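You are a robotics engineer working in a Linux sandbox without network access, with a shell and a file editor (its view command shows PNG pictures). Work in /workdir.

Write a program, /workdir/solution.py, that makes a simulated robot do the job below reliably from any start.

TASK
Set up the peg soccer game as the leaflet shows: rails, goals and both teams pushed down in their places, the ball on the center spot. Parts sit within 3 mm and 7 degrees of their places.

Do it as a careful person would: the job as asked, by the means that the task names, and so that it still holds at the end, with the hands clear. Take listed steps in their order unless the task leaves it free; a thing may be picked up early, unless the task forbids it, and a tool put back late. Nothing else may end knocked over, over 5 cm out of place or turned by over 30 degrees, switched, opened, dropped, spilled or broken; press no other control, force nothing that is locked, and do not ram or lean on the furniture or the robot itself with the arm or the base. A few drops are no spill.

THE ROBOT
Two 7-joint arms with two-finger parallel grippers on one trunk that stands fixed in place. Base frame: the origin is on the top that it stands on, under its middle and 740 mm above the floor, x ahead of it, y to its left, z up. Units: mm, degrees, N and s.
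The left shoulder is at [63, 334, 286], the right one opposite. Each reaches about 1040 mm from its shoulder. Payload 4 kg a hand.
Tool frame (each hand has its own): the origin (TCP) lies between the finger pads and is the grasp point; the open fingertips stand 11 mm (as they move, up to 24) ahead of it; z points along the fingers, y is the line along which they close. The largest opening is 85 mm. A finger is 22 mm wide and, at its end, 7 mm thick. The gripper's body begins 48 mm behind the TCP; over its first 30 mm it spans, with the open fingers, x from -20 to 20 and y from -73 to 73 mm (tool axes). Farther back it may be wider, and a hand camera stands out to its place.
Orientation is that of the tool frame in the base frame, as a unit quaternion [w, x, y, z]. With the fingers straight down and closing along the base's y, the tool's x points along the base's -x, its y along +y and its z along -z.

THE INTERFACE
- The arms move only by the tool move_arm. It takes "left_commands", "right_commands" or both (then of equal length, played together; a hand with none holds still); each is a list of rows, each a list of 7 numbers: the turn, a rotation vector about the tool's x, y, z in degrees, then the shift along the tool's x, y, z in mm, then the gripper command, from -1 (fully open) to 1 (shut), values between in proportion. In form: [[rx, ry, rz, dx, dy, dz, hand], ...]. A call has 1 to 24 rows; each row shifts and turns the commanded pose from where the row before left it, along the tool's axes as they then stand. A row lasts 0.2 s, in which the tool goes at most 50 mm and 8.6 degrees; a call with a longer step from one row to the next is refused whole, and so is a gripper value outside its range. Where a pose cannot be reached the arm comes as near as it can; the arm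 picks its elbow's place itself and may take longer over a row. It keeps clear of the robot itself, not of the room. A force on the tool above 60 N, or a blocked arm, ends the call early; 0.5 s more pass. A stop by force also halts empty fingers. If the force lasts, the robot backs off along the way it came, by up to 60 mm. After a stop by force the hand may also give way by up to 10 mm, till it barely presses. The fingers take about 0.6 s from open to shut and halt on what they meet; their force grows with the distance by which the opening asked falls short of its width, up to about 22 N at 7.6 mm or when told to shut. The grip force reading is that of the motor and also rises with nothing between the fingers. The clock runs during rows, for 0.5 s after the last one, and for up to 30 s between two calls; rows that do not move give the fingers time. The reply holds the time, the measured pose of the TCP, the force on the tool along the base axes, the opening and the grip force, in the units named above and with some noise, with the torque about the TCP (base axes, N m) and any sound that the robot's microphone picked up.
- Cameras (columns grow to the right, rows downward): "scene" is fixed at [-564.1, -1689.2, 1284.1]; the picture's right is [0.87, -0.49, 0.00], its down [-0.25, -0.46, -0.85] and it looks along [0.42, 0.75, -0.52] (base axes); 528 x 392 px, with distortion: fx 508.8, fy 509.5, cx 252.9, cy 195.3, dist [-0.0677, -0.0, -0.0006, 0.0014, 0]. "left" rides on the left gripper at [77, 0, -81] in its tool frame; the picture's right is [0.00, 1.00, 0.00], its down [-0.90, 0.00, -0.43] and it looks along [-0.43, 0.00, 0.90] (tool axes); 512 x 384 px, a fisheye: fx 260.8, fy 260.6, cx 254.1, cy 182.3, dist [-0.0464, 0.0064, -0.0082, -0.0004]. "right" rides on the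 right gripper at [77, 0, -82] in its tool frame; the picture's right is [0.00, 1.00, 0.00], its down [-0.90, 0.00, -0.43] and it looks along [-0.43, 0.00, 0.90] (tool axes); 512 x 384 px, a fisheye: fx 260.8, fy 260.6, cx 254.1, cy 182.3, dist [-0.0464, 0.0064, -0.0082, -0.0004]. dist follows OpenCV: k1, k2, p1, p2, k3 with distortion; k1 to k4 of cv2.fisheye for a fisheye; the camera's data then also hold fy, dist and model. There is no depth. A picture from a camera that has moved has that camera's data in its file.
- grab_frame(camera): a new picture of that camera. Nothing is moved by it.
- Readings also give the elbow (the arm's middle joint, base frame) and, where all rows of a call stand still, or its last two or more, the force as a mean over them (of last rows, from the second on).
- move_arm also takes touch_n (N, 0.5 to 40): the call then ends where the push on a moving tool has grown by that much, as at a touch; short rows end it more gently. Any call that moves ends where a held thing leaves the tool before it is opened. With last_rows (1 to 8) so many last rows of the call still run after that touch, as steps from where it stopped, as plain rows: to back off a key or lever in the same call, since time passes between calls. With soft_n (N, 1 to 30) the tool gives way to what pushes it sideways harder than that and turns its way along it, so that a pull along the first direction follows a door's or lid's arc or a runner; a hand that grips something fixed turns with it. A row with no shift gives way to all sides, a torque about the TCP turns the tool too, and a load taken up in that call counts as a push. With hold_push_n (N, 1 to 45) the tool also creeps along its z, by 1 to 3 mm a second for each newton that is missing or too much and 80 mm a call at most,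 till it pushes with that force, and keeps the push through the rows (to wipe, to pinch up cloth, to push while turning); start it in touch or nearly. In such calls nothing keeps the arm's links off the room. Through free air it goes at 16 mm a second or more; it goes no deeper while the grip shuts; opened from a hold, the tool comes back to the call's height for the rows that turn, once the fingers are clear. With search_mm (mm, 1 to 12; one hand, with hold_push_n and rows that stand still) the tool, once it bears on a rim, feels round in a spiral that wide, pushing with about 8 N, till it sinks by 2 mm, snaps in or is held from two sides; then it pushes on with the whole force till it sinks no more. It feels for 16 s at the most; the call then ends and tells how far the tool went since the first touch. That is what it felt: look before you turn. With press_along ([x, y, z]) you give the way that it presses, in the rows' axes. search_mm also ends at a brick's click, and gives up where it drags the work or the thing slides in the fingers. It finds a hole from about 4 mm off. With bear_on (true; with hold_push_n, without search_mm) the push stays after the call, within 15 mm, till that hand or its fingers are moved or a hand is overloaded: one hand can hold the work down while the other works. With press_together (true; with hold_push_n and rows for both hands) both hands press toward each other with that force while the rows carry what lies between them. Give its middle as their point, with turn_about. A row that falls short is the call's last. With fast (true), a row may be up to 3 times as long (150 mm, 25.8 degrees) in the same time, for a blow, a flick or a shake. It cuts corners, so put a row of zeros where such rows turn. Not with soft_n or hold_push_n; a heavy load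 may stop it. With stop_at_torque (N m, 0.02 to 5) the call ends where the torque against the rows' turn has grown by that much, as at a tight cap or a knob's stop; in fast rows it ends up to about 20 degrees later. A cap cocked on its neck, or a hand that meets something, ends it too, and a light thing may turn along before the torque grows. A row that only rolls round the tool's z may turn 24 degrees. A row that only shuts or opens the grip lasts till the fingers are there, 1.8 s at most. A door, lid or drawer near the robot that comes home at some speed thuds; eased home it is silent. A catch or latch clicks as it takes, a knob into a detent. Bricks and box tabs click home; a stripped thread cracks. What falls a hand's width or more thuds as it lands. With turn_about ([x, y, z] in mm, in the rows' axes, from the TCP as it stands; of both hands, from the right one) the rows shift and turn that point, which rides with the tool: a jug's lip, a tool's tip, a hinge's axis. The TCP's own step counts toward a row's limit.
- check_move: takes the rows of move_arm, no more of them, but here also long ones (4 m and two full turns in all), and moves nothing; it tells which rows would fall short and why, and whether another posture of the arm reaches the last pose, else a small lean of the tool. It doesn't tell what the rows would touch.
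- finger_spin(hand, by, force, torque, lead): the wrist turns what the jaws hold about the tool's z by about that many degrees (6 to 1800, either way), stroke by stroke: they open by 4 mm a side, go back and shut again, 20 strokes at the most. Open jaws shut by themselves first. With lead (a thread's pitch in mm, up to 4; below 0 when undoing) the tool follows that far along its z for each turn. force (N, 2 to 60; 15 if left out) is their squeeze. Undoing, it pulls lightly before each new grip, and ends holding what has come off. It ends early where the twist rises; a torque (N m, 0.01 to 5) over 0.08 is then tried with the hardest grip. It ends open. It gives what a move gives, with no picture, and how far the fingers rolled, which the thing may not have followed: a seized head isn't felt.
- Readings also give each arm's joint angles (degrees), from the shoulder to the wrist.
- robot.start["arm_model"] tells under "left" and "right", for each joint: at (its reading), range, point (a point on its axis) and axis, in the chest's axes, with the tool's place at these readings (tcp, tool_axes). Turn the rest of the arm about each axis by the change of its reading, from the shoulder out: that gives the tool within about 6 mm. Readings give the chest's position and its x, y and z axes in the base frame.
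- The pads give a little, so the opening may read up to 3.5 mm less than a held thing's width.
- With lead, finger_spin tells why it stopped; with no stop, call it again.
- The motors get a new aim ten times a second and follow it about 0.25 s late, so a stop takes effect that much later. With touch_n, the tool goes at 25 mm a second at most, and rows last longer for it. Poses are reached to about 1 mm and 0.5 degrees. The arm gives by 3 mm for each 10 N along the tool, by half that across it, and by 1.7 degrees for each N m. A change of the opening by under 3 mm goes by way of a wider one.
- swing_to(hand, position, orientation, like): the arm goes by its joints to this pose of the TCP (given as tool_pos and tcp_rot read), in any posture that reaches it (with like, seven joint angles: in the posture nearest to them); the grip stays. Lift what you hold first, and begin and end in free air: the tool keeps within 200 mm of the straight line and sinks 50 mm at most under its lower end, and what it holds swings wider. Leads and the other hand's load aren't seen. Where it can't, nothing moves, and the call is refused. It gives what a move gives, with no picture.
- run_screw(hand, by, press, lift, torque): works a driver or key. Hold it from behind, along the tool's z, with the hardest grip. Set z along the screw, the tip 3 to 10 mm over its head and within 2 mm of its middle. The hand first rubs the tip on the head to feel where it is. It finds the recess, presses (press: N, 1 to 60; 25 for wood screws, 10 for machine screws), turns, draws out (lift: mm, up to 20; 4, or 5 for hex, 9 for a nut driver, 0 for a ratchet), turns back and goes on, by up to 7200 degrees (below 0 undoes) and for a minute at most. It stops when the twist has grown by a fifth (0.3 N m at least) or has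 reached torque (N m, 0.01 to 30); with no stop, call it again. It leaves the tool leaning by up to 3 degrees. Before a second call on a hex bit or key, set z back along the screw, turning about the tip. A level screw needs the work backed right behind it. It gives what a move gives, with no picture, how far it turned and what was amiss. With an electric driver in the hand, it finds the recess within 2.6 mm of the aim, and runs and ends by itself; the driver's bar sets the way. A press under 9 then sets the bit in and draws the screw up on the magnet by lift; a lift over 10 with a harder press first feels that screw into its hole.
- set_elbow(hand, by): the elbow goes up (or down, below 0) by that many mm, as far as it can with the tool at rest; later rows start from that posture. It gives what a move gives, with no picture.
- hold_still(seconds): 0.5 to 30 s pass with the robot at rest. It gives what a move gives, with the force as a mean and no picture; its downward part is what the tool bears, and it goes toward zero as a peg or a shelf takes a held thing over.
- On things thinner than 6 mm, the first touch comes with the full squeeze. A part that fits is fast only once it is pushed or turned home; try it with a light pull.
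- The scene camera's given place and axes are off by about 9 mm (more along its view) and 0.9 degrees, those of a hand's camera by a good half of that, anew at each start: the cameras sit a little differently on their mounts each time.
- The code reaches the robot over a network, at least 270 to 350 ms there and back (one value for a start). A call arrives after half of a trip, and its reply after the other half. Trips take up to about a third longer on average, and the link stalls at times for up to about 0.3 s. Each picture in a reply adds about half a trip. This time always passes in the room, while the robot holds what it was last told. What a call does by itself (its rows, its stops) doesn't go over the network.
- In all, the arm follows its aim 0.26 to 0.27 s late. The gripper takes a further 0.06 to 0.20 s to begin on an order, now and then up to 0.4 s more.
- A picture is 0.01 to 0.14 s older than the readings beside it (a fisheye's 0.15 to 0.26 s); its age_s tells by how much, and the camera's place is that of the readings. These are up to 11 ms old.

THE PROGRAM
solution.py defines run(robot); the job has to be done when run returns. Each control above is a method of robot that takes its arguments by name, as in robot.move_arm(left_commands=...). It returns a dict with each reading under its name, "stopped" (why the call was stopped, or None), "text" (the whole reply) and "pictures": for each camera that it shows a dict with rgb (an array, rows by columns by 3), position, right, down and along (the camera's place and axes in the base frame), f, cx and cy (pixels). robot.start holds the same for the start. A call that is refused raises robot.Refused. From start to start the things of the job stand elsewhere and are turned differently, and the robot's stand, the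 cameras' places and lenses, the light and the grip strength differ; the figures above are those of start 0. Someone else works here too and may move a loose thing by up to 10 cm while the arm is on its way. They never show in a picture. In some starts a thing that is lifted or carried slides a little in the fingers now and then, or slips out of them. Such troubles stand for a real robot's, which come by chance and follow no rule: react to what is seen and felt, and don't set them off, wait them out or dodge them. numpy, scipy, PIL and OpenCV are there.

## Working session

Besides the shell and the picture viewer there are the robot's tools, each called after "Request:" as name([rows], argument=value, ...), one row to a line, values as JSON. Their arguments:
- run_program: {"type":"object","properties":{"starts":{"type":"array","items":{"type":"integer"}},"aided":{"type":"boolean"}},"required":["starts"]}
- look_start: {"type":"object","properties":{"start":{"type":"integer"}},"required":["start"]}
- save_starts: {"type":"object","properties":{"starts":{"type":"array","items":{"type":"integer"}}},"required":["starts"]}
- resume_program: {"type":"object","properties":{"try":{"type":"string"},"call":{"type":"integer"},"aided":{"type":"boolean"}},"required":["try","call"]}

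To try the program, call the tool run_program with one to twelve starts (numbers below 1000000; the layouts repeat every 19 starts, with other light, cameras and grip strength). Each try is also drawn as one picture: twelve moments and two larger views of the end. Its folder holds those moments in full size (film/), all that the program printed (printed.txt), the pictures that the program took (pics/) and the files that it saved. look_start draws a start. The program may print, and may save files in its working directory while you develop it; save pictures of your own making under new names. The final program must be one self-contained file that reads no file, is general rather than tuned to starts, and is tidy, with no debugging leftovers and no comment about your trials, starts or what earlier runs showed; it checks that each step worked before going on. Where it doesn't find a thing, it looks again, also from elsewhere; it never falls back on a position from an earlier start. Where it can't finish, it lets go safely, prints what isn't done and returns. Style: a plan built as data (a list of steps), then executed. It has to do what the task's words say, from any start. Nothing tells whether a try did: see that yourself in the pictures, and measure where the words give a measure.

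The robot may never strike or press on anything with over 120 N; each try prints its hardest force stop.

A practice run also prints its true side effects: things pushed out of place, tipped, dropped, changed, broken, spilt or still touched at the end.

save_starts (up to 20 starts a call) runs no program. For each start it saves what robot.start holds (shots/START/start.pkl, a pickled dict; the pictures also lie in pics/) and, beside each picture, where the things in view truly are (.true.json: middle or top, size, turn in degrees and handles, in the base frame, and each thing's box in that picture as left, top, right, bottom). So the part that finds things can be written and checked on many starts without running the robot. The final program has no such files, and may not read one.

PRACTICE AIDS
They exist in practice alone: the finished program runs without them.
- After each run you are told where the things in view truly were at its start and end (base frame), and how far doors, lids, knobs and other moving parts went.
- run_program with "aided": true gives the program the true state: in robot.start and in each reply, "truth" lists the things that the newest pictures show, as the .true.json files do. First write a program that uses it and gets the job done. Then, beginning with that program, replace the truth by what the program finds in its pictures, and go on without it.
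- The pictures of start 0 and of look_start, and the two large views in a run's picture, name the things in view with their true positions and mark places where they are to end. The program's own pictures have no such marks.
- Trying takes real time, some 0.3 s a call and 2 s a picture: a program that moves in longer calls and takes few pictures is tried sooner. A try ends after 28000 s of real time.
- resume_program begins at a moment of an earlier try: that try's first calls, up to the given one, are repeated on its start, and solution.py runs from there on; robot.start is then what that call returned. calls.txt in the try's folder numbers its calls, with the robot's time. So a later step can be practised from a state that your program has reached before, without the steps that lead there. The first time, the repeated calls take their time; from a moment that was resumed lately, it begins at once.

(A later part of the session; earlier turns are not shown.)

```bash
cd /workdir; cat src/a_base.py src/b_view.py src/c_parts.py
```

```text
"""Sets up the peg soccer game as its leaflet shows.

The program finds the pitch, calibrates the hand cameras on its markings, reads the line-up
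from the leaflet and finds the parts. It then builds a plan (a list of steps) and executes it.
Each part is measured just before it is gripped, watched while it is carried, felt into its
place with light touches and looked at again afterwards.

Units are mm, degrees and N. Poses are 4 x 4 matrices in the robot's base frame.
"""
from contextlib import suppress
from copy import copy
from dataclasses import dataclass
from functools import lru_cache, partial, reduce
from itertools import islice, product

import cv2
import numpy as np
from scipy import ndimage
from scipy.spatial.transform import Rotation


class Trouble(Exception):
    """A step did not work; the message says why."""


class NoWay(Trouble):
    """A hand cannot get where it is needed."""


class Moved(Trouble):
    """Things are not where they were seen."""


class Lost(Trouble):
    """A part has left the fingers near this point."""

    def __init__(self, kind, point):
        super().__init__(f"the {kind.name} slipped out of the fingers")
        self.kind, self.point = kind, point


# ---------------------------------------------------------------- poses

def frame(position=(0, 0, 0), axes=None):
    pose = np.eye(4)
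    pose[:3, 3] = position
    if axes is not None:
        pose[:3, :3] = axes
    return pose


def shift(x=0.0, y=0.0, z=0.0):
    return frame((x, y, z))


def turn(x=0.0, y=0.0, z=0.0):
    return frame(axes=cv2.Rodrigues(np.radians(np.array([x, y, z], float)))[0])


def flat(x, y, yaw=0.0, z=0.0):
    return shift(x, y, z) @ turn(z=yaw)


def inverse(pose):
    return frame(-pose[:3, :3].T @ pose[:3, 3], pose[:3, :3].T)


def carry(pose, points):
    return np.asarray(points, float) @ pose[:3, :3].T + pose[:3, 3]


def turn_of(pose):
    return Rotation.from_matrix(pose[:3, :3]).as_rotvec(degrees=True)


def blend(a, b, share):
    step = inverse(a) @ b
    return a @ shift(*(share * step[:3, 3])) @ turn(*(share * turn_of(step)))


def norm(vectors):
    return np.sqrt(np.einsum("...i,...i", vectors, vectors))


def unit(vectors):
    vectors = np.asarray(vectors, float)
    return vectors / (norm(vectors)[..., None] + 1e-12)


def wrap(angle):
    return (angle + 180) % 360 - 180


def bearing(vector):
    return np.degrees(np.arctan2(vector[..., 1], vector[..., 0]))


def circle(count):
    angles = (np.arange(count) + 0.5) * 2 * np.pi / count
    return np.c_[np.cos(angles), np.sin(angles)]


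def angle_between(a, b):
    return np.degrees(np.arccos(np.clip(np.sum(unit(a) * unit(b), -1), -1, 1)))


def swing(a, b):
    """The shortest turn that takes direction a to direction b."""
    return turn(*(unit(np.cross(a, b)) * angle_between(a, b)))


UP = np.array([0.0, 0.0, 1.0])
FINGERS_DOWN = turn(x=180)


def hand_pose(position, heading, lean=(0.0, 0.0)):
    """Fingers down with the camera toward heading, then leaned about the base's x and y."""
    return frame(position) @ turn(*lean) @ turn(z=heading) @ FINGERS_DOWN


def backed_off(tools, distance):
    """Tool poses raised by that distance, as steeply as they can be in the plane of their pads."""
    backed = np.array(tools)
    backed[..., :3, 3] += distance * unit(UP - backed[..., 2:3, 1] * backed[..., :3, 1])
    return backed


def heading_and_lean(pose):
    lean = swing(-UP, pose[:3, 2])
    return bearing(lean[:3, :3].T @ pose[:3, 0]), turn_of(lean)[:2]


# ---------------------------------------------------------------- room taken by things

class Block:
    """A box with rounded edges; with two half sizes of zero it is a rod."""

    def __init__(self, pose, half, radius=0.0):
        self.pose, self.half, self.radius = pose, np.array(half, float), radius

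    def local(self, points):
        """The points' x, y and z along the block's axes."""
        points = (points - self.pose[:3, 3]) @ self.pose[:3, :3]
        return points[..., 0], points[..., 1], points[..., 2]

    def at(self, pose):
        return Block(pose @ self.pose, self.half, self.radius)

    def distance(self, points):
        beyond = [np.abs(along) - half for along, half in zip(self.local(points), self.half)]
        outside = np.sqrt(sum(np.maximum(b, 0) ** 2 for b in beyond))
        return outside + np.minimum(reduce(np.maximum, beyond), 0) - self.radius

    def hides(self, points, eye, margin=0.0):
        """Which points have the block between them and the eye."""
        enter, leave = 0.0, 1.0
        for start, end, half in zip(self.local(points), self.local(eye), self.half + 0.85 * self.radius + margin):
            way = end - start + 1e-7
            first, second = (-half - start) / way, (half - start) / way
            enter, leave = np.maximum(enter, np.minimum(first, second)), np.minimum(leave, np.maximum(first, second))
        return enter < leave

    def pieces(self, length):
        """The corners of the pieces that the block gives when it is cut to this length."""
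        cuts = [np.linspace(-h, h, int(2 * h / length) + 2) for h in self.half + self.radius]
        return [carry(self.pose, list(product(*spans))) for spans in product(*[zip(c, c[1:]) for c in cuts])]

    def beads(self, spacing):
        """Spheres (x, y, z, radius) that outline the block."""
        lines = [np.linspace(-h, h, int(np.ceil(2 * h / spacing)) + 1) for h in self.half]
        points = np.array(list(product(*lines)))
        points = points[(np.abs(points) >= self.half - 1e-6).any(1)]
        return np.c_[carry(self.pose, points), np.full(len(points), self.radius)]


def block(xs, ys, zs, radius=0.0):
    spans = np.array([xs, ys, zs], float)
    return Block(frame(spans.mean(1)), np.abs(spans[:, 1] - spans[:, 0]) / 2, radius)


def rod(a, b, radius):
    a, b = np.array(a, float), np.array(b, float)
    return Block(frame((a + b) / 2) @ swing(UP, b - a), (0, 0, norm(b - a) / 2), radius)


def hidden(points, eye, blocks):
    return reduce(np.logical_or, [item.hides(points, eye) for item in blocks], np.zeros(points.shape[:-1], bool))


def gaps(poses, beads, blocks, enough=40.0):
    """For each pose, the least distance of the beads from the blocks, capped at enough."""
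    poses = np.asarray(poses)
    least = np.full(len(poses), enough)
    frames, sizes = np.array([item.pose for item in blocks]), np.array([item.half + item.radius for item in blocks])
    for group in np.array_split(beads[np.argsort(beads[:, 2])], 1 + len(beads) // 150):
        points = group[:, :3] @ poses[:, :3, :3].transpose(0, 2, 1) + poses[:, None, :3, 3]
        span = (norm(group[:, :3] - group[:, :3].mean(0)) + group[:, 3]).max()
        middles = (points.mean(1) - frames[:, None, :3, 3]) @ frames[:, :3, :3]
        nearest = norm(np.maximum(np.abs(middles) - sizes[:, None], 0)) - span
        for k in np.flatnonzero((nearest < least).any(1)):
            near = nearest[k] < least
            least[near] = np.minimum(least[near], (blocks[k].distance(points[near]) - group[:, 3]).min(1))
    return least


# ---------------------------------------------------------------- the robot's shape

FULL_OPENING = 85.0
UPPER_ARM, FOREARM, HAND_LENGTH = 420.8, 314.4, 309.5
CAMERA_MOUNT = shift(76.9, 0, -81.4) @ turn(y=-25.5) @ turn(z=90)
MAST = [rod((0, 0, -40), (0, 0, 10), 60), block((-130, 70), (-28, 28), (60, 108)),
        rod((0, 0, 100), (-170, 0, 750), 22)]


def fingertip(opening):
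    """How far the fingertips stand ahead of the TCP."""
    return 24.5 - 13.2 * (max(opening, 0.0) / FULL_OPENING) ** 2.6


def finger_blocks(opening):
    tip, face = fingertip(opening), opening / 2
    blocks = []
    for side in (-1, 1):
        blocks += [
            block((-10, 10), (side * (face + 1), side * (face + 6.5)), (tip - 38, tip - 1), 1),
            block((-7, 7), (side * (face + 8), side * (face + 13.5)), (tip - 42, tip - 7), 1),
            block((-8, 8), (side * (face + 6), side * (face + 24)), (tip - 50, tip - 48), 6),
            rod((-6, side * (face + 23), tip - 50), (-6, side * (55 + opening / 12), tip - 94), 8),
            rod((6, side * (face + 23), tip - 50), (6, side * (55 + opening / 12), tip - 94), 8),
            rod((-12, side * (face + 8), tip - 56), (-12, side * 14, -68), 8),
            rod((12, side * (face + 8), tip - 56), (12, side * 14, -68), 8)]
    return blocks + [block((-10, 10), (-16, 16), (-80, -58), 10)]


def hand_blocks(opening):
    return finger_blocks(opening) + [
        rod((0, 0, -118), (0, 0, -150), 42), rod((0, 0, -170), (0, 0, -310), 47),
        block((-48, -42), (-8, 8), (-118, -89), 10), block((72, 90), (-6, 6), (-108, -90), 11),
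        rod((40, 0, -125), (70, 0, -108), 10), block((45, 62), (-22, 22), (-170, -150), 26)]


@lru_cache(maxsize=None)
def hand_beads(opening):
    return np.vstack([item.beads(item.radius + 7 * (item.radius < 9)) for item in hand_blocks(opening)])


# ---------------------------------------------------------------- pictures

def colour_score(rgb, colour):
    """From -1 (not that colour) to 1 (that colour), for white-balanced pixels."""
    r, g, b = rgb[..., 0], rgb[..., 1], rgb[..., 2]
    total = r + g + b + 30
    red = (r - g - np.maximum(g - b, 0)) / total
    margin = {
        "green": lambda: (g - np.maximum(r, b)) / total - 0.045,
        "red": lambda: (red - 0.135) * 0.7,
        "blue": lambda: (b - np.maximum(r, g)) / total - 0.085,
        "yellow": lambda: np.minimum((g - b) / total - 0.165, (r - g) / total + 0.02),
        "wood": lambda: np.minimum(np.minimum((r - b) / total - 0.07, 0.17 - red), (r - g) / total + 0.02),
        "plain": lambda: 0.06 - (np.maximum(np.maximum(r, g), b) - np.minimum(np.minimum(r, g), b)) / total,
    }[colour]()
    return np.clip(margin / 0.035, -1, 1)


def white_balance(rgb):
    """Gains that turn the table, the walls and the paper grey."""
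    pixels = rgb.reshape(-1, 3)[::7].astype(float)
    pixels = pixels[(pixels.min(1) > 70) & (pixels.max(1) < 250)]
    gains = np.ones(3)
    for tolerance in (0.35, 0.15, 0.08):
        balanced = pixels * gains
        grey = pixels[np.ptp(balanced, axis=1) < tolerance * balanced.max(1)]
        if len(grey) > 100:
            gains = np.median(grey.mean(1, keepdims=True) / grey, axis=0)
    return gains.astype(np.float32)


class View:
    """A picture, with the means to relate its pixels to points in the room."""

    def __init__(self, picture, gains, tool=None, mount=CAMERA_MOUNT, opening=FULL_OPENING, camera="scene"):
        self.rgb = cv2.GaussianBlur(picture["rgb"].astype(np.float32) * gains, (0, 0), 0.7)
        self.white = reduce(np.minimum, cv2.split(self.rgb))
        self.focal = np.array([picture["f"], picture.get("fy", picture["f"])])
        self.centre = np.array([picture["cx"], picture["cy"]])
        self.dist = np.array(picture.get("dist", np.zeros(5)), float)
        self.fisheye = picture.get("model") == "fisheye"
        axes = Rotation.from_matrix(np.stack([picture[k] for k in ("right", "down", "along")], 1))
        self.pose = frame(picture["position"], axes.as_matrix())
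        self.tool, self.opening, self.camera = None, opening, camera
        self.scores = {}
        self.clear = np.ones(self.rgb.shape[:2], np.float32)
        if tool is not None:
            self.tool = frame(tool[:3, 3], self.pose[:3, :3] @ CAMERA_MOUNT[:3, :3].T)
            self.remount(mount)

    @property
    def eye(self):
        return self.pose[:3, 3]

    def remount(self, mount):
        """Takes a new estimate of the camera's place on the hand, and masks the hand and the lens's rim out."""
        self.pose = self.tool @ mount
        rows, columns = np.indices(self.white.shape)
        self.clear = np.float32(np.hypot(columns - self.centre[0], rows - self.centre[1]) < 254)
        self.clear = self.without([item.at(self.tool) for item in finger_blocks(self.opening)]).clear

    def without(self, blocks):
        """The same view with these blocks masked out."""
        covered = np.zeros(self.white.shape, np.uint8)
        for item in blocks:
            for piece in item.pieces(50):
                cv2.fillConvexPoly(covered, cv2.convexHull(self.project(piece).round().astype(np.int32)), 1)
        view = copy(self)
        view.clear = self.clear * (1 - cv2.dilate(covered, np.ones((5, 5), np.uint8)))
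        return view

    def seen_from(self, pose):
        """The same view, with its place given in the frame of this pose."""
        view = copy(self)
        view.pose = inverse(pose) @ self.pose
        return view

    def project(self, points, pose=None):
        pose = self.pose if pose is None else pose
        local = (points - pose[:3, 3]) @ pose[:3, :3]
        radius = np.hypot(local[..., 0], local[..., 1]) + 1e-9
        angle = np.minimum(np.arctan2(radius, local[..., 2]), 1.3 if self.fisheye else 0.8)
        k = self.dist
        if self.fisheye:
            t = angle ** 2
            spread = angle * (1 + t * (k[0] + t * (k[1] + t * (k[2] + t * k[3]))))
        else:
            t = np.tan(angle) ** 2
            spread = np.tan(angle) * (1 + t * (k[0] + t * k[1]))
        return local[..., :2] * (spread / radius)[..., None] * self.focal + self.centre

    def scale_at(self, points):
        """Pixels per mm."""
        return self.focal[0] / norm(points - self.eye)

    @staticmethod
    def sample(image, pixels):
        pixels = np.asarray(pixels, np.float32)
        grid = pixels.reshape(-1, 2)
        padded = np.pad(grid, ((0, -len(grid) % 1024), (0, 0))).reshape(-1, 1024, 2)
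        if not len(padded):
            return np.zeros(pixels.shape[:-1] + image.shape[2:], np.float32)
        values = cv2.remap(image, padded, None, cv2.INTER_LINEAR)
        return values.reshape(-1, *image.shape[2:])[:len(grid)].reshape(pixels.shape[:-1] + image.shape[2:])

    def score(self, colour, points, pixels):
        if colour == "white spot":
            return self.white_spot(pixels, 10 * self.scale_at(points))
        if colour not in self.scores:
            self.scores[colour] = colour_score(self.rgb, colour)
        return self.sample(self.scores[colour], pixels)

    def white_spot(self, pixels, radius):
        """From -1 to 1: whether there is a white spot of this radius, with darker things round it."""
        ring = circle(8)[:, None, :] * radius.reshape(-1, 1)
        inside, around = (np.sort(self.sample(self.white, pixels.reshape(-1, 2) + k * ring), 0) for k in (0.4, 1.5))
        return np.clip(((inside[3] - around[-2]) / (around[-2] + 30) - 0.05) / 0.1, -1, 1).reshape(radius.shape)

    def sees(self, pixels):
        return self.sample(self.clear, pixels) > 0.99


def mean_score(views, colour, points, weights=None):
    """The colour's score at these points, averaged over the views that show them."""
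    total, count = np.zeros(points.shape[:-1]), np.zeros(points.shape[:-1])
    for view, weight in zip(views, weights or [1.0] * len(views)):
        pixels = view.project(points)
        weight = weight * view.sample(view.clear, pixels)
< truncated lines 375-763 >
    name: str
    count: int
    colour: str
    shape: Shape
    width: float
    grips: list
    feet: tuple
    rims: tuple
    play: tuple

    @property
    def depth(self):
        return max(self.rims)

    def from_rim(self, height):
        return min(abs(height - rim) for rim in self.rims)

    @property
    def round(self):
        return len(self.feet) == 1

    @property
    def spins(self):
        """The turns that leave the part looking the same."""
        return [turn(z=angle) for angle in range(0, 360, 12 if self.round else 180)]


LONG_RAIL = Kind("long rail", 2, "wood", LONG_RAIL_SHAPE, 6, rail_grips(43, 21, (115, 135)), (-85, 85), (11,), (1.6, 0.6))
END_RAIL = Kind("end rail", 2, "yellow", END_RAIL_SHAPE, 6, rail_grips(32, 16, (68, 89)), (-85, 85), (32, 15.5), (1.4, 1.2))
GOAL = Kind("goal", 2, "plain", GOAL_SHAPE, 10, goal_grips(), (-28, 28), (12,), (1.0, 1.0))
PLAYERS = {team: Kind(team + " player", 4, team, player_shape(team), 18, player_grips(), (0,), (11,), (1.1, 1.1))
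           for team in KEEPER_HOLES}
BALL = Kind("ball", 1, "white spot", BALL_SHAPE, 20, ball_grips(), (0,), (1,), (3.0, 3.0))
RAILS, SMALL_PARTS = [LONG_RAIL, END_RAIL], [*PLAYERS.values(), BALL]
PITCH_SLOTS = {LONG_RAIL: [flat(85, 0, 90, 7), flat(-85, 0, 90, 7)],
               END_RAIL: [shift(0, 134, 18), shift(0, -134, 18)], GOAL: [shift(0, 115, 6), shift(0, -115, 6)]}
RACK_SLOTS = {END_RAIL: [shift(0, -51, 4), shift(0, -17, 4)], LONG_RAIL: [shift(0, 17, 5), shift(0, 51, 5)]}
STAND_SLOTS = {GOAL: [shift(x, y, 4) for x in (-75, 75) for y in (-24, 24)]}


@dataclass(eq=False)
class Board:
    """The pitch, the rack or the team stand."""
    name: str
    shape: Shape
    marks: list
    slots: dict
    pose: np.ndarray = None

    def block(self):
        return self.shape.blocks[0].at(self.pose)


@dataclass(eq=False)
class Part:
    """A part where it rests; one that sits in a board moves along with it."""
    kind: Kind
    pose: np.ndarray
    board: Board = None
    placed: bool = False
    set_aside: bool = False
    support: float = 1.0

    @property
    def upright(self):
        return angle_between(self.pose[:3, 2], UP) < 3

    @property
    def middle(self):
        return carry(self.pose, self.kind.shape.middle)

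    @property
    def core(self):
        """The middle of its main piece."""
        return self.blocks()[0].pose[:3, 3]

    def stands_at(self, pose):
        return (self.upright and norm(self.middle - carry(pose, self.kind.shape.middle)) < 2.5
                and (self.kind.round or abs(self.pose[:3, 0] @ pose[:3, 0]) > np.cos(np.radians(1.5))))

    def blocks(self):
        return [item.at(self.pose) for item in self.kind.shape.blocks]

    def beads(self):
        return np.vstack([item.beads(8) for item in self.blocks()])


# ---------------------------------------------------------------- finding things

def views_of(views, point, blocks=(), count=4):
    """The nearest views that show the point."""
    nearest = sorted(views, key=lambda view: norm(view.eye - point))
    showing = (view for view in nearest if view.sees(view.project(point)) and not hidden(point, view.eye, blocks))
    return list(islice(showing, count))


def peaks(values, grid, least, apart=5):
    values = cv2.GaussianBlur(values.astype(np.float32), (0, 0), 1)
    spots = np.argwhere((values >= ndimage.maximum_filter(values, apart)) & (values > least))
    return [grid[tuple(spot)] for spot in sorted(spots, key=lambda spot: -values[tuple(spot)])]


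def floor_under(point, boards):
    """The height of the table or board at this point."""
    tops = [2 * item.half[2] for item in boards if item.distance(np.array([point[0], point[1], 8.0])) < 0]
    return max(tops, default=0.0)


def fit_player(kind, views, spot, boards, blocks):
    """Tries the ways in which a player can rest near the spot."""
    cube = table_grid(spot, 30, 3)[:, :, None] + np.arange(3, 76, 3)[:, None] * UP
    labels, count = ndimage.label(mean_score(views, kind.colour, cube) > 0.5)
    blobs = [cube[labels == k + 1] for k in range(count)] or [spot[None]]
    blob = min(blobs, key=lambda points: norm(points - spot).min() - len(points) ** (1 / 3))
    floor, match = floor_under(blob.mean(0), boards), kind.shape.matcher(blocks)

    def resting(height, tilt=0, yaw=0):
        x, y, _ = np.average(blob, 0, 1 / (1 + (blob[:, 2] - height) ** 4 / 200))
        return flat(x, y, yaw, height) @ turn(y=tilt) @ shift(z=-25)

    fits = [refine(match, views, resting(z + 25), ON_TABLE) for z in ((floor, floor - 11) if floor else (0,))]
    if max(fit.share for fit in fits) < 0.68:
        for tilt, height, freedom, penalty in ((90, floor + 9, ON_TABLE, 0.02),
                                               (50, floor + 19, (about((0, 0, 27)), (6, 6, 6, 15, 15, 1)), 0.08)):
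            starts = [resting(height, tilt, yaw) for yaw in range(0, 360, 30)]
            rough = max((refine(match, views[:3], pose, freedom, (7, 4)) for pose in starts), key=lambda fit: fit.share)
            fits.append(refine(match, views, rough.pose, freedom))
            fits[-1].share -= penalty
    return max(fits, key=lambda fit: fit.share)


def fit_ball(kind, views, spot, boards, blocks):
    """Fits the ball's outline, and counts the fit only as far as all around it is darker."""
    pose = flat(*spot[:2], z=floor_under(spot, boards))
    fit = refine(kind.shape.matcher(blocks), views, pose, (about((0, 0, 10)), (8, 8, 0.5, 1, 1, 1)))
    centre, darker = carry(fit.pose, (0, 0, 10)), []
    for view in views:
        rim = carry(fit.pose, kind.shape.outline(carry(inverse(fit.pose), view.eye), 0.01)[0])
        inside, around = (view.sample(view.white, view.project(centre + k * (rim - centre))) for k in (0.5, 1.45))
        darker.append(np.mean(around < 0.9 * np.percentile(inside, 75)))
    fit.share *= np.median(darker) ** 2
    return fit


def find_small_parts(views, centre, reach, boards, blocks):
    """The players and balls within reach of the centre."""
    grid = table_grid(centre, reach, 4.0)
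    tall = [item for item in blocks if item.half.max() + item.radius > 45 and item not in boards]
    weights = [np.clip(350 / norm(grid - view.eye), 0, 1) ** 3
               * ~hidden(grid + 30 * UP, view.eye, tall) for view in views]
    found = []
    for kind in SMALL_PARTS:
        heights = np.array((10, 27) if kind is BALL else (9, 30, 48))
        layers = np.array([mean_score(views, kind.colour, grid + z * UP, weights) for z in heights])
        for spot in peaks(layers.max(0), grid + heights[layers.argmax(0)][..., None] * UP, -0.1 if kind is BALL else 0.1):
            taken = blocks + [item for part in found for item in part.blocks()]
            near = [] if any(item.distance(spot) < 3 for item in taken) else views_of(views, spot + 6 * UP, taken)
            if not near:
                continue
            fit = (fit_ball if kind is BALL else fit_player)(kind, near, spot, boards, taken)
            part = Part(kind, fit.pose, support=fit.share)
            apart = all(item.distance(part.middle) > 5 for item in taken)
            if apart and fit.share > (0.55 if kind is BALL else 0.45) and fit.hits > 20:
                found.append(part)
    return found


CELL = np.array([4.0, 4.0, 6.0])


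def edge_volume(colour, views, centre, cells, boards):
    """How clearly the views show an edge of this colour in each cell over the table, from 0 to 6.

    Indexed by the edge's direction (in steps of 30 degrees; a seventh entry is for the colour alone), height, x, y."""
    grid = table_grid(centre, cells * CELL[0], CELL[0])
    normals = np.float32(circle(12)[:6] @ turn(z=-75)[:2, :2])
    volume = np.zeros((7, 40, *grid.shape[:2]), np.uint8)
    for level in range(16):
        points = grid + (level + 0.5) * CELL[2] * UP
        total, count = 0.0, 0.7
        for view in views:
            pixels = np.float32(view.project(points))
            colours = view.sample(view.rgb, cv2.resize(pixels, None, fx=2, fy=2))
            own = np.maximum(colour_score(colours, colour), 0)
            slopes = np.gradient(np.log(colours + 40), axis=(0, 1))
            across = np.dstack([norm(x * slopes[0] + y * slopes[1]) for x, y in normals])
            edges = (across - 1.5 * np.roll(across, 3, 2)) * cv2.dilate(own, np.ones((3, 3)))[..., None]
            edges = np.clip(cv2.dilate(edges, np.ones((4, 4))) / 0.07, 0, 1)
            seen = (view.sees(pixels) & ~hidden(points, view.eye, boards))[..., None]
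            total, count = total + seen * np.dstack([edges, own])[1::2, 1::2], count + seen
        volume[:, level] = np.moveaxis(np.round(7 * (total / count) ** 1.5), 2, 0)
    return np.minimum(volume, 6)


def search_fallen(kind, views, centre, reach, boards):
    """Tries a rail's or a goal's outline at all places and turns near the centre; gives the likeliest poses."""
    shape = kind.shape
    outline, tangents = shape.outline(shape.middle + (0, 1e4, 0), 1e-4)[:2]
    chosen = np.linspace(0, len(outline) - 1, 32).astype(int)
    inside = shape.inside()
    marks = (np.vstack([outline[chosen], inside]) - shape.middle) * (1, 0, 1)
    margin, half = int(norm(marks).max() / CELL[0]) + 1, int(reach / CELL[0])
    volume = edge_volume(kind.colour, views, centre, half + margin, boards)
    slopes = [np.degrees(np.arcsin(rise)) for rise in np.arange(-72, 73, 18) / shape.size[0] if abs(rise) < 0.7]
    turns = [turn(z=yaw) @ turn(y=slope) @ turn(x=lean) for yaw in np.linspace(0, 360, 4 * margin, False)
             for slope in slopes for lean in np.linspace(0, 180, 7 if shape.size[2] < 50 else 11)]
    size = 2 * half + 1
    best, found = np.zeros((size, size), np.uint8), np.zeros((size, size, 2), int)
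    for index, rotation in enumerate(turns):
        offsets = np.round(carry(rotation, marks) / CELL).astype(int)
        lowest = offsets[:, 2].min()
        directions = [*np.round(bearing(carry(rotation, tangents[chosen])) / 30).astype(int) % 6, *[6] * len(inside)]
        total = np.zeros((9, size, size), np.uint8)
        for direction, (i, j, k) in zip(directions, (offsets + (margin, margin, -lowest)).tolist()):
            total += volume[direction, k:k + 9, i:i + size, j:j + size]
        better = total.max(0) > best
        best[better] = total[:, better].max(0)
        found[better, 0], found[better, 1] = index, total[:, better].argmax(0) - lowest
    poses = []
    for _ in range(10):
        i, j = np.unravel_index(best.argmax(), best.shape)
        best[max(i - 3, 0):i + 4, max(j - 3, 0):j + 4] = 0
        middle = np.array([i - half, j - half, found[i, j, 1] + 0.5]) * CELL + (*centre[:2], 0)
        poses.append(shift(*middle) @ turns[found[i, j, 0]] @ shift(*-shape.middle))
    return poses


def fit_fallen(kind, views, starts, boards, slots):
    """The best fit of a rail or a goal near any of the starts or slots; only at a slot can it be sunk in a board."""
    match = kind.shape.matcher(boards)
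    centre = kind.shape.middle if kind is GOAL else kind.shape.blocks[0].pose[:3, 3]
    pivot, beads = about(centre), Part(kind, np.eye(4)).beads()
    hollows = [item.at(slot) for slot in slots for item in kind.shape.blocks]

    def fitted(pose, freedom, bonus):
        fit = refine(match, views, pose, freedom)
        points = carry(fit.pose, beads[:, :3])
        sunk = beads[:, 3] - np.min([item.distance(points) for item in [TABLE, *boards]], 0)
        sunk = np.min([sunk, *(item.distance(points) + beads[:, 3] for item in hollows)], 0).max()
        colour = mean_score(views, kind.colour, carry(fit.pose, kind.shape.inside())).mean()
        fit.share *= fit.hits / (fit.hits + 30)
        fit.share += bonus + 0.1 * min(colour - 0.5, 0) - 0.04 * np.clip(sunk - 2, 0, 8)
        return fit

    def best_near(poses):
        """Fits each pose freely, and also as lying flat and as standing on its edge."""
        fits = []
        for pose in poses:
            point, level = carry(pose, centre), swing(pose[:3, 1], np.copysign(UP, pose[2, 1])) @ pose
            lying = frame((*point[:2], floor_under(point, boards) + kind.width / 2), level[:3, :3]) @ shift(*-centre)
            upright = frame(point, swing(pose[:3, 2], np.copysign(UP, pose[2, 2]))[:3, :3] @ pose[:3, :3]) @ shift(*-centre)
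            fits += [fitted(pose, (pivot, (6, 6, 6, 15, 6, 6)), 0.0), fitted(lying, ON_TABLE, 0.03)]
            if abs(pose[2, 2]) > 0.9:
                fits.append(fitted(upright, (pivot, (6, 6, 6, 0.2, 6, 6)), 0.03))
        return max(fits, key=lambda fit: fit.share)

    best = best_near([pivot(pose, (0, 0, 0, flip, 0, 0)) for pose in starts for flip in (0, 180)] + slots)
    changes = [(0, 0), (-9, 0), (9, 0), (-20, 0), (20, 0), (0, -25), (0, 25), (0, 180)]
    for _ in range(4):
        fit = best_near([pivot(best.pose, (x, 0, 0, lean, 0, 0)) for x, lean in changes])
        if fit.share < best.share + 0.005:
            break
        best = fit
    return best


# ---------------------------------------------------------------- the leaflet

SHEET = turn(y=-60)
DIAGRAM_ON_SHEET = SHEET @ shift(51.5, -100.3)
DIAGRAM_SCALE = 0.344
LEAFLET_BLOCKS = [block((0, 309), (-211, 211), (-100, 0)).at(SHEET), block((110, 197), (-211, 211), (0, 190))]
WALL_BLOCKS = [block((200, 900), (-2000, 2000), (0, 2000)), block((150, 200), (120, 2000), (330, 450))]


def on_diagram(x, y):
    """Where a point of the pitch is drawn in the view from above, in the leaflet's frame."""
    return carry(DIAGRAM_ON_SHEET, (DIAGRAM_SCALE * x, DIAGRAM_SCALE * y, 0))


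def find_leaflet(views, pitch):
    """Finds the leaflet by its view from above; gives the Fit."""
    centre = on_diagram(0, 0) * (1, 1, 0)
    marks = [(*(on_diagram(x, y) - centre).round(1), colour, weight) for x, y, _, colour, weight in PITCH_MARKS]
    pose = search(views, marks, pitch[:2, 3] + (200, -60), 200, range(-20, 21, 4), 3.0)[1] @ shift(*-centre)
    corners = np.array([on_diagram(x, y) for x, y in product((-100, 100), (-150, 150))])
    diagram = Shape([(corners, ["green"])], [])
    return refine(diagram.matcher(), views_of(views, carry(pose, on_diagram(0, 0)), count=5), pose, ON_TABLE)


def read_line_up(views, leaflet):
    """The holes of each team, goalkeeper first, as the view from above shows them; None if unclear."""
    views = views_of(views, carry(leaflet, on_diagram(0, 0)), count=3)
    if not views:
        return None
    dots = np.array([[on_diagram(*(hole + 4 * way)) for way in circle(6)] for hole in np.array(FIELD_HOLES)])
    colours = np.mean([view.sample(view.rgb, view.project(carry(leaflet, dots))) for view in views], (0, 2))
    line_up = {}
    for team, channel in (("red", 0), ("blue", 2)):
        shares = colours[:, channel] / colours.sum(1)
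        order = np.argsort(-shares)
        if shares[order[2]] - shares[order[3]] < 0.04:
            return None
        line_up[team] = [KEEPER_HOLES[team]] + [FIELD_HOLES[k] for k in sorted(order[:3])]
    return line_up
```

```bash
cd /workdir; sed -n 128,331p src/b_view.py
```

```text
    for view, weight in zip(views, weights or [1.0] * len(views)):
        pixels = view.project(points)
        weight = weight * view.sample(view.clear, pixels)
        total += weight * view.score(colour, points, pixels)
        count += weight
    return total / (count + 0.3)


def table_grid(centre, reach, step):
    xs = np.arange(-reach, reach + step / 2, step)
    return np.stack(np.meshgrid(centre[0] + xs, centre[1] + xs, [0.0], indexing="ij"), -1)[:, :, 0]


def search(views, marks, centre, reach, yaws, step=5.0):
    """Slides a pattern of marks (x, y, z, colour, weight) over the table; gives the best score and pose."""
    margin = int(max(np.hypot(mark[0], mark[1]) for mark in marks) / step) + 2
    grid = table_grid(centre, round(reach / step) * step + margin * step, step)
    maps = {key: mean_score(views, key[1], grid + key[0] * UP).astype(np.float32)
            for key in {mark[2:4] for mark in marks}}
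    size = len(grid) - 2 * margin
    best, best_yaw = np.full((size, size), -np.inf), np.zeros((size, size))
    for yaw in yaws:
        offsets = np.round(carry(turn(z=yaw), [mark[:3] for mark in marks]) / step).astype(int) + margin
        total = np.zeros((size, size), np.float32)
        for (i, j, _), mark in zip(offsets, marks):
            total += mark[4] * maps[mark[2:4]][i:i + size, j:j + size]
        best_yaw[total > best] = yaw
        best = np.maximum(best, total)
    i, j = np.unravel_index(ndimage.uniform_filter(best, 3).argmax(), best.shape)
    return best[i, j] / sum(abs(mark[4]) for mark in marks), flat(*grid[i + margin, j + margin, :2], best_yaw[i, j])


def marks_on(xs, ys, z, colour, weight):
    """Marks on a grid, which share the given weight."""
    return [(x, y, z, colour, weight / (len(xs) * len(ys))) for x in xs for y in ys]


def profiles(view, points, tangents, outward, reach):
    """Colours along short lines across a curve: (pixels, normals, offsets, colours, fully seen)."""
    pixels = view.project(points)
    along = view.project(points + 0.2 * tangents) - pixels
    normals = unit(np.stack([along[:, 1], -along[:, 0]], 1))
    normals *= np.where(np.sum((view.project(points + 0.2 * outward) - pixels) * normals, 1) < 0, -1, 1)[:, None]
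    offsets = np.arange(-round(2 * reach) - 8, round(2 * reach) + 9) / 2
    lines = pixels[:, None] + offsets[None, :, None] * normals[:, None]
    seen = view.sees(lines[:, [4, len(offsets) // 2, -5]]).all(1)
    return pixels, normals, offsets[8:-8], view.sample(view.rgb, lines), seen


def beside(values, pixels):
    """The values that many pixels further out along each profile."""
    start = 8 + round(2 * pixels)
    return values[:, start:values.shape[1] - 16 + start]


def peak_offsets(strength, offsets, preference):
    """Where each row's best peak is, its column, and whether it is a true peak."""
    inner = strength[:, 1:-1]
    is_peak = (inner >= strength[:, :-2]) & (inner > strength[:, 2:])
    column = np.where(is_peak, inner * preference[:, 1:-1], -1).argmax(1)
    rows = np.arange(len(column))
    before, top, after = (strength[rows, column + k] for k in range(3))
    fine = np.clip(0.5 * (before - after) / np.minimum(before - 2 * top + after, -1e-6), -1, 1)
    return offsets[column + 1] + fine / 2, column + 1, is_peak[rows, column]


@dataclass
class Matches:
    """Model points, the pixels where their edges were found, and the edges' normals."""
    view: View
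    points: np.ndarray
    pixels: np.ndarray
    normals: np.ndarray
    tried: int

    def misses(self, pose, camera=None):
        return np.sum((self.view.project(carry(pose, self.points), camera) - self.pixels) * self.normals, 1)


@dataclass
class Fit:
    """A pose, and the share and number of the visible model points that lie on a found edge."""
    pose: np.ndarray
    share: float
    hits: int


def support(matches, pose):
    """The share and number of the visible model points that are within a pixel or 0.6 mm of their edge."""
    hits = sum(np.count_nonzero(np.abs(m.misses(pose)) < np.maximum(1, 0.6 * m.view.scale_at(carry(pose, m.points))))
               for m in matches)
    return hits / max(sum(m.tried for m in matches), 1), hits


def improve(misses, values, sizes, scale):
    """One robust least-squares step; the values are expected to stay within about their sizes."""
    errors = misses(values)
    slopes = np.stack([(misses(values + step) - errors) / step.max() for step in np.diag(sizes) / 100], 1)
    change = np.zeros(len(values))
    for _ in range(6):
        weighted = slopes.T / (scale ** 2 + (errors + slopes @ change) ** 2)
        change = -np.linalg.solve(weighted @ slopes + np.diag(sizes ** -2.0), weighted @ errors + values / sizes ** 2)
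    return values + change


def refine(match, views, pose, freedom, reaches=(7, 4, 2.5)):
    """Fits a pose to edges; gives it with its support. freedom is (how to adjust a pose, by how much)."""
    adjust, sizes = freedom
    start, values = pose, np.zeros(len(sizes))
    for reach in reaches:
        matches = [match(view, pose, reach) for view in views]

        def misses(x):
            trial = adjust(start, x)
            return np.concatenate([[], *(m.misses(trial) for m in matches)])

        values = improve(misses, values, np.array(sizes, float), reach / 4)
        pose = adjust(start, values)
    return Fit(pose, *support([match(view, pose, 2.5) for view in views], pose))


def sliding(pose, x):
    """A shift along the table and a turn about the vertical."""
    return shift(x[0], x[1]) @ frame(pose[:3, 3], turn(z=x[2])[:3, :3] @ pose[:3, :3])


def about(point):
    """Shifts and turns of a pose about one of its own points."""
    there, back = shift(*point), shift(*np.negative(point))
    return lambda pose, x: pose @ there @ shift(*x[:3]) @ turn(*x[3:]) @ back


ON_TABLE = sliding, (20, 20, 10)


# ---------------------------------------------------------------- the pitch

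PITCH_TOP = 18.0
FIELD_HOLES = list(product((-48, 48), (-60, -20, 20, 60))) + [(0, -40), (0, 40)]
KEEPER_HOLES = {"red": (0, 85), "blue": (0, -85)}
PITCH_MARKS = (marks_on((-88, -60, 60, 88), np.linspace(-138, 138, 7), PITCH_TOP, "green", 3)
               + marks_on((-15, 15), (-55, 0, 55), PITCH_TOP, "green", 0.5)
               + marks_on((-18, 18), (88, 102, 118), PITCH_TOP, "red", 1)
               + marks_on((-18, 18), (-88, -102, -118), PITCH_TOP, "blue", 1)
               + marks_on((-112, 112), np.linspace(-130, 130, 5), PITCH_TOP, "green", -1)
               + marks_on((-80, 0, 80), (-162, 162), PITCH_TOP, "green", -0.6))


def pitch_markings():
    """Rows of x, y, normal x, normal y, and 1 for a hole's rim or 0 for a white line."""
    rows = []
    for side in (-1, 1):
        rows += [(side * 77.25, y, 1, 0, 0) for y in np.arange(-122, 123, 6)]
        rows += [(x, side * 128.45, 0, 1, 0) for x in np.arange(-72, 73, 4)]
        rows += [(x, side * 75.65, 0, 1, 0) for x in np.arange(-28, 29, 4)]
        rows += [(side * x, -0.1, 0, 1, 0) for x in np.arange(30, 73, 4)]
        rows += [(x, side * y, 1, 0, 0) for x in (-33.3, 33.3) for y in np.arange(81, 107, 4)]
    rings = [(0, 0, 25.0, 28, 0)] + [(x, y, 5.15, 10, 1) for x, y in FIELD_HOLES + list(KEEPER_HOLES.values())]
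    rings += [(x, y, 4.3, 8, 1) for x, y in product((-28, 28), (-115, 115))]
    for x, y, radius, count, rim in rings:
        rows += [(x + radius * c, y + radius * s, c, s, rim) for c, s in circle(count)]
    return np.array(rows, float)


MARKINGS = pitch_markings()


def match_pitch(view, pose, reach, blocks=()):
    points = np.c_[MARKINGS[:, :2], np.full(len(MARKINGS), PITCH_TOP)]
    outward = np.c_[MARKINGS[:, 2:4], np.zeros(len(MARKINGS))] @ pose[:3, :3].T
    pixels, normals, offsets, colours, seen = profiles(view, carry(pose, points), np.cross(UP, outward), outward, reach)
    seen &= ~hidden(carry(pose, points), view.eye, blocks)
    white, bright, rim = colours.min(2), colours.max(2), MARKINGS[:, 4:] > 0
    ridge = beside(white, 0) - (beside(white, -2) + beside(white, 2)) / 2
    strength = np.where(rim, beside(bright, 1) - beside(bright, -1), ridge)
    contrast = np.where(rim, strength, beside(white, 0) - np.maximum(beside(white, -3.5), beside(white, 3.5)))
    painted = np.max([colour_score(beside(colours, 3.5), c) for c in ("green", "red", "blue")], 0) > 0
    where, column, found = peak_offsets(strength, offsets, painted * (contrast > 8) + 1e-3)
    rows = np.arange(len(points))
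    found &= seen & painted[rows, column] & (contrast[rows, column] > 8)
    return Matches(view, points[found], (pixels + where[:, None] * normals)[found], normals[found], seen.sum())


def calibrate(views, mount, pitch):
    """Fits a camera's place on its hand, together with the pitch's pose, to views of the pitch."""
    values, sizes = np.zeros(9), np.array([8, 8, 8, 0.8, 0.8, 0.8, 60, 60, 20])
    step = inverse(CAMERA_MOUNT) @ mount
    values[:6] = *step[:3, 3], *turn_of(step)

    def estimates(x):
        return CAMERA_MOUNT @ shift(*x[:3]) @ turn(*x[3:6]), pitch @ flat(*x[6:])

    for reach in (10, 7, 4, 2.5, 2.5):
        matches = [match_pitch(view, estimates(values)[1], reach) for view in views]

        def misses(x):
            camera, pose = estimates(x)
            return np.concatenate([m.misses(pose, m.view.tool @ camera) for m in matches])

        values = improve(misses, values, sizes, reach / 6)
        for view in views:
            view.remount(estimates(values)[0])
    mount, pitch = estimates(values)
    return mount, pitch, min(support([m], pitch)[0] for m in matches)
```

```bash
cd /workdir; sed -n 1,200p src/c_parts.py
```

```text
# ---------------------------------------------------------------- shapes and their outlines

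def cuboid(xs, ys, zs):
    return np.array(list(product(xs, ys, zs)), float)


def turned(profile, x=0.0):
    """Points on a round, upright piece, from pairs of radius and height."""
    return np.array([(x + r * c, r * s, z) for r, z in profile for c, s in circle(28)])


def sphere(radius, height):
    return turned([(radius * np.sin(a), height - radius * np.cos(a)) for a in np.linspace(0.05, 3.09, 15)])


@dataclass(eq=False)
class Shape:
    """Convex pieces (points, colours) for the eye, and blocks for the hands to avoid."""
    pieces: list
    blocks: list

    def __post_init__(self):
        self.points = np.vstack([points for points, _ in self.pieces])
        self.middle = (self.points.min(0) + self.points.max(0)) / 2
        self.size = np.ptp(self.points, axis=0)
        self.colours = sorted({colour for _, colours in self.pieces for colour in colours})

    def inside(self):
        """Points along the middles of its main blocks."""
        return np.vstack([carry(item.pose, np.outer((-0.7, 0, 0.7), item.half == item.half.max()) * item.half)
                          for item in self.blocks[:3]])

    def outline(self, eye, spacing):
        """Silhouette points, an angle of spacing apart, their tangents, normals and colour flags."""
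        axes = swing(UP, unit(self.points - eye).mean(0))[:3, :3]
        hulls, found = [], []
        for piece, _ in self.pieces:
            local = (piece - eye) @ axes
            order = cv2.convexHull((1000 * local[:, :2] / np.maximum(local[:, 2:], 1)).astype(np.float32),
                                   returnPoints=False)[:, 0]
            corners = piece[np.append(order, order[0])]
            normals = unit(np.cross(corners[:-1] - eye, corners[1:] - eye))
            hulls.append((corners, normals * -np.sign(np.sum(normals @ (piece.mean(0) - eye)))))
        for (corners, normals), (_, colours) in zip(hulls, self.pieces):
            arc = np.append(0, np.cumsum(norm(np.diff(unit(corners - eye), axis=0))))
            steps = np.arange(spacing / 2, arc[-1], spacing)
            side = np.searchsorted(arc, steps) - 1
            points = np.stack([np.interp(steps, arc, corners[:, k]) for k in range(3)], 1)
            probes = unit(points - eye) + 0.004 * normals[side]
            free = np.all([(probes @ other.T).max(1) > 0 for _, other in hulls], 0)
            flags = np.tile([colour in colours for colour in self.colours], (len(points), 1))
            found.append(np.hstack([points, np.cross(unit(points - eye), normals[side]), normals[side], flags])[free])
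        return np.hsplit(np.vstack(found), [3, 6, 9])

    def matcher(self, blocks=(), held=False):
        """A function that finds this shape's edges in a view, where the blocks do not hide them."""
        in_front = {}

        def match(view, pose, reach):
            if view not in in_front:
                in_front[view] = [item for item in blocks
                                  if item.hides(carry(pose, self.middle), view.eye, norm(self.size) / 2 + 15)]
            spacing = max(2.0, self.size.max() / 50) / norm(view.eye - pose[:3, 3])
            points, tangents, outward, flags = self.outline(carry(inverse(pose), view.eye), spacing)
            placed, axes = carry(pose, points), pose[:3, :3].T
            pixels, normals, offsets, colours, seen = profiles(view, placed, tangents @ axes, outward @ axes, reach)
            if held:
                seen = (np.abs(pixels - view.centre) < (200, 160)).all(1) & view.sees(pixels + 4 * normals)
            seen &= ~hidden(placed, view.eye, in_front[view])
            own = np.max([np.where(flags[:, [k]], colour_score(colours, colour), -1)
                          for k, colour in enumerate(self.colours)], 0)
            inside, outside = np.maximum(beside(own, -1.5), beside(own, -2.5)), beside(own, 2.5)
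            strength = norm(beside(colours, 1) - beside(colours, -1))
            preference = np.clip(inside + 0.7, 0.01, 1) * (2 - outside) * np.exp(-0.7 * (offsets / reach) ** 2)
            where, column, found = peak_offsets(strength, offsets, preference)
            rows = np.arange(len(points))
            found &= seen & ((inside[rows, column] > -0.5) | held) & (strength[rows, column] > 11)
            return Matches(view, points[found], (pixels + where[:, None] * normals)[found], normals[found], seen.sum())

        return match


# ---------------------------------------------------------------- the kit

def player_shape(colour):
    return Shape([(turned([(4, 0), (5, 1), (5, 11)]), ["wood"]), (turned([(9, 11), (9, 37), (5.5, 41)]), [colour]),
                  (sphere(7.3, 47), [colour, "wood"])],
                 [rod((0, 0, 17), (0, 0, 34), 9.5), rod((0, 0, 5), (0, 0, 12), 5), rod((0, 0, 46), (0, 0, 47), 7.5)])


def rail_shape(pieces, colours):
    return Shape([(cuboid(xs, (-3, 3), zs), colours) for xs, zs in pieces],
                 [block(xs, (-3, 3), zs) for xs, zs in pieces])


def board_shape(x, y, top):
    return Shape([(cuboid((-x, x), (-y, y), (0, top)), ["wood"])], [block((-x, x), (-y, y), (0, top))])


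LONG_RAIL_SHAPE = rail_shape([((-130.5, 130.5), (11, 43)), ((-150, 150), (11, 27)), ((-150, -137.5), (11, 43)),
                              ((137.5, 150), (11, 43)), ((-99, -71), (0, 12)), ((71, 99), (0, 12))], ["wood"])
END_RAIL_SHAPE = rail_shape([((-81.5, 81.5), (0, 32)), ((-100, 100), (16, 32)), ((-100, -88.5), (0, 32)),
                             ((88.5, 100), (0, 32))], ["wood", "yellow"])
GOAL_SHAPE = Shape([(points, ["plain"]) for points in (
    cuboid((-34, 34), (-5, 5), (60, 72)), turned([(4, 0), (4, 61)], -28), turned([(4, 0), (4, 61)], 28))],
    [block((-34, 34), (-5, 5), (60, 72)), rod((-28, 0, 4), (-28, 0, 60), 4), rod((28, 0, 4), (28, 0, 60), 4)])
BALL_SHAPE = Shape([(sphere(10, 10), ["plain"])], [Block(shift(z=10), (0, 0, 0), 10)])

TABLE = block((-2000, 2000), (-2000, 2000), (-99, 0))
BOARD_TOP = 16.0
RACK_MARKS = (marks_on(np.linspace(-108, 108, 7), (-56, -30, 0, 30, 56), BOARD_TOP, "wood", 3)
              + marks_on((-132, 132), (-55, -35, -15), BOARD_TOP, "wood", -1)
              + marks_on(np.linspace(-108, 108, 7), (-78, 84), BOARD_TOP, "wood", -1.5))
LONG_RAIL_MARKS = marks_on((-142, -130, 130, 142), (17, 51), 32, "wood", 1)
STAND_MARKS = (marks_on(np.linspace(-140, 140, 9), (-36, 0, 36), BOARD_TOP, "wood", 3)
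               + marks_on(np.linspace(-140, 140, 9), (-56, 56), BOARD_TOP, "wood", -2)
               + marks_on((-161, 161), (-30, 0, 30), BOARD_TOP, "wood", -1))
PAD_POINT = (0, 0, 14)
FALLEN_COST = 9
FROM_TOP, FROM_FOOT, FROM_FACES = turn(), turn(x=180), (turn(x=90), turn(x=-90))


@dataclass(eq=False)
class Grip:
    """A part's pose in the tool frame, its width between the pads, and the opening with which it is taken."""
    cost: float
    pose: np.ndarray
    width: float
    opening: float


def grip_at(cost, point, depth, width, tilt=0.0, side=FROM_TOP, margin=16):
    """The grip from this side in which the fingertips reach by depth past this point of the part."""
    tool = shift(*point) @ side @ turn(y=tilt) @ FINGERS_DOWN @ shift(z=depth - fingertip(width))
    return Grip(cost, inverse(tool), width, width + margin)


def edge_grips(top, depth, width, places):
    return [grip_at(abs(tilt) / 10 + abs(along) / 15, (along, 0, top), depth - abs(tilt) / 8, width, tilt)
            for along in places for tilt in (0, -12, 12, -25)]


def rail_grips(top, depth, far_places):
    """Grips by the upper edge and, for a rail that has fallen, by either edge or across its height."""
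    grips = edge_grips(top, depth, 6, (0, -25, 25, -50, 50))
    for along in (0, 25, -25, 50, -50, *far_places, *np.negative(far_places)):
        cost = FALLEN_COST + abs(abs(along) - 50) / 40
        for more, reach in ((0, 15), (1.5, 8)):
            grips += [grip_at(cost + more, (along, 0, z), reach, 6, 0, side)
                      for z, side in ((top, FROM_TOP), (top - 32, FROM_FOOT))]
        for (more, reach), side, margin in product(((0, 6), (0.5, 1.5), (2, 0)), FROM_FACES, (16, 8)):
            grips.append(grip_at(cost + more + 16 / margin - 1, (along, 0, top - 16), reach, 32, 0, side, margin))
    return grips


def goal_grips():
    """Grips by the bar and, for a goal that has fallen, across its posts."""
    return edge_grips(72, 18, 10, (0,)) + [
        grip_at(FALLEN_COST + abs(tilt) / 20 + (8 - reach) / 6 + abs(z - 34) / 15 + 14 / margin, (0, 0, z), reach, 64,
                tilt, turn(x=90) @ turn(z=spin), margin)
        for z, reach, tilt, spin, margin in product((34, 18), (8, 3.2, 1.5), (0, -30, 30), (90, -90), (14, 8))]


def player_grips():
    """Grips across the body and, for a player that lies in a tight spot, from head to foot."""
    grips = [grip_at(2 + abs(z - 25) / 8 + abs(abs(tilt) - 90) / 15, (0, 0, z), 6 - abs(abs(tilt) - 90) / 6, 18, tilt)
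             for tilt in (-90, 90, -75, 75) for z in (25, 17, 33)]
    for tilt in (0, -10, 10, -20, 20, -30, 30, -38, 38, -45, -52, -58):
        cos, sin = np.cos(np.radians(tilt)), abs(np.sin(np.radians(tilt)))
        for cost, depth, lowest in ((0, 14, 16), (0.5, 14, 21), (1, (6.5 - 11 * cos) / max(sin, 0.5), 15.5)):
            grips.append(grip_at(cost + abs(tilt) / 12, (0, 0, lowest + depth * cos + 11 * sin), depth, 18, tilt))
    return grips + [grip_at(FALLEN_COST + abs(aside) / 5, (aside, 0, 27), 6, 54, 0, side, 12)
                    for aside in (0, -6, 6) for side in FROM_FACES]


def ball_grips():
    return [grip_at(abs(tilt) / 10 + abs(aside) / 4 + 16 / margin - 1, (aside, 0, 10), 6 - abs(tilt) / 5.5, 20, tilt,
                    margin=margin) for tilt in (0, -10, 10, -20, 20) for aside in (0, -5, 5) for margin in (16, 8)]


@dataclass(eq=False)
class Kind:
    """A sort of part. Its frame has z up from the middle of its foot, and y across its width.

    feet: where along x it enters its place; rims: at what heights over that place it can catch;
    play: how far off (x, y) it still goes in."""
    name: str
    count: int
    colour: str
    shape: Shape
    width: float
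    grips: list
    feet: tuple
    rims: tuple
    play: tuple

    @property
    def depth(self):
```

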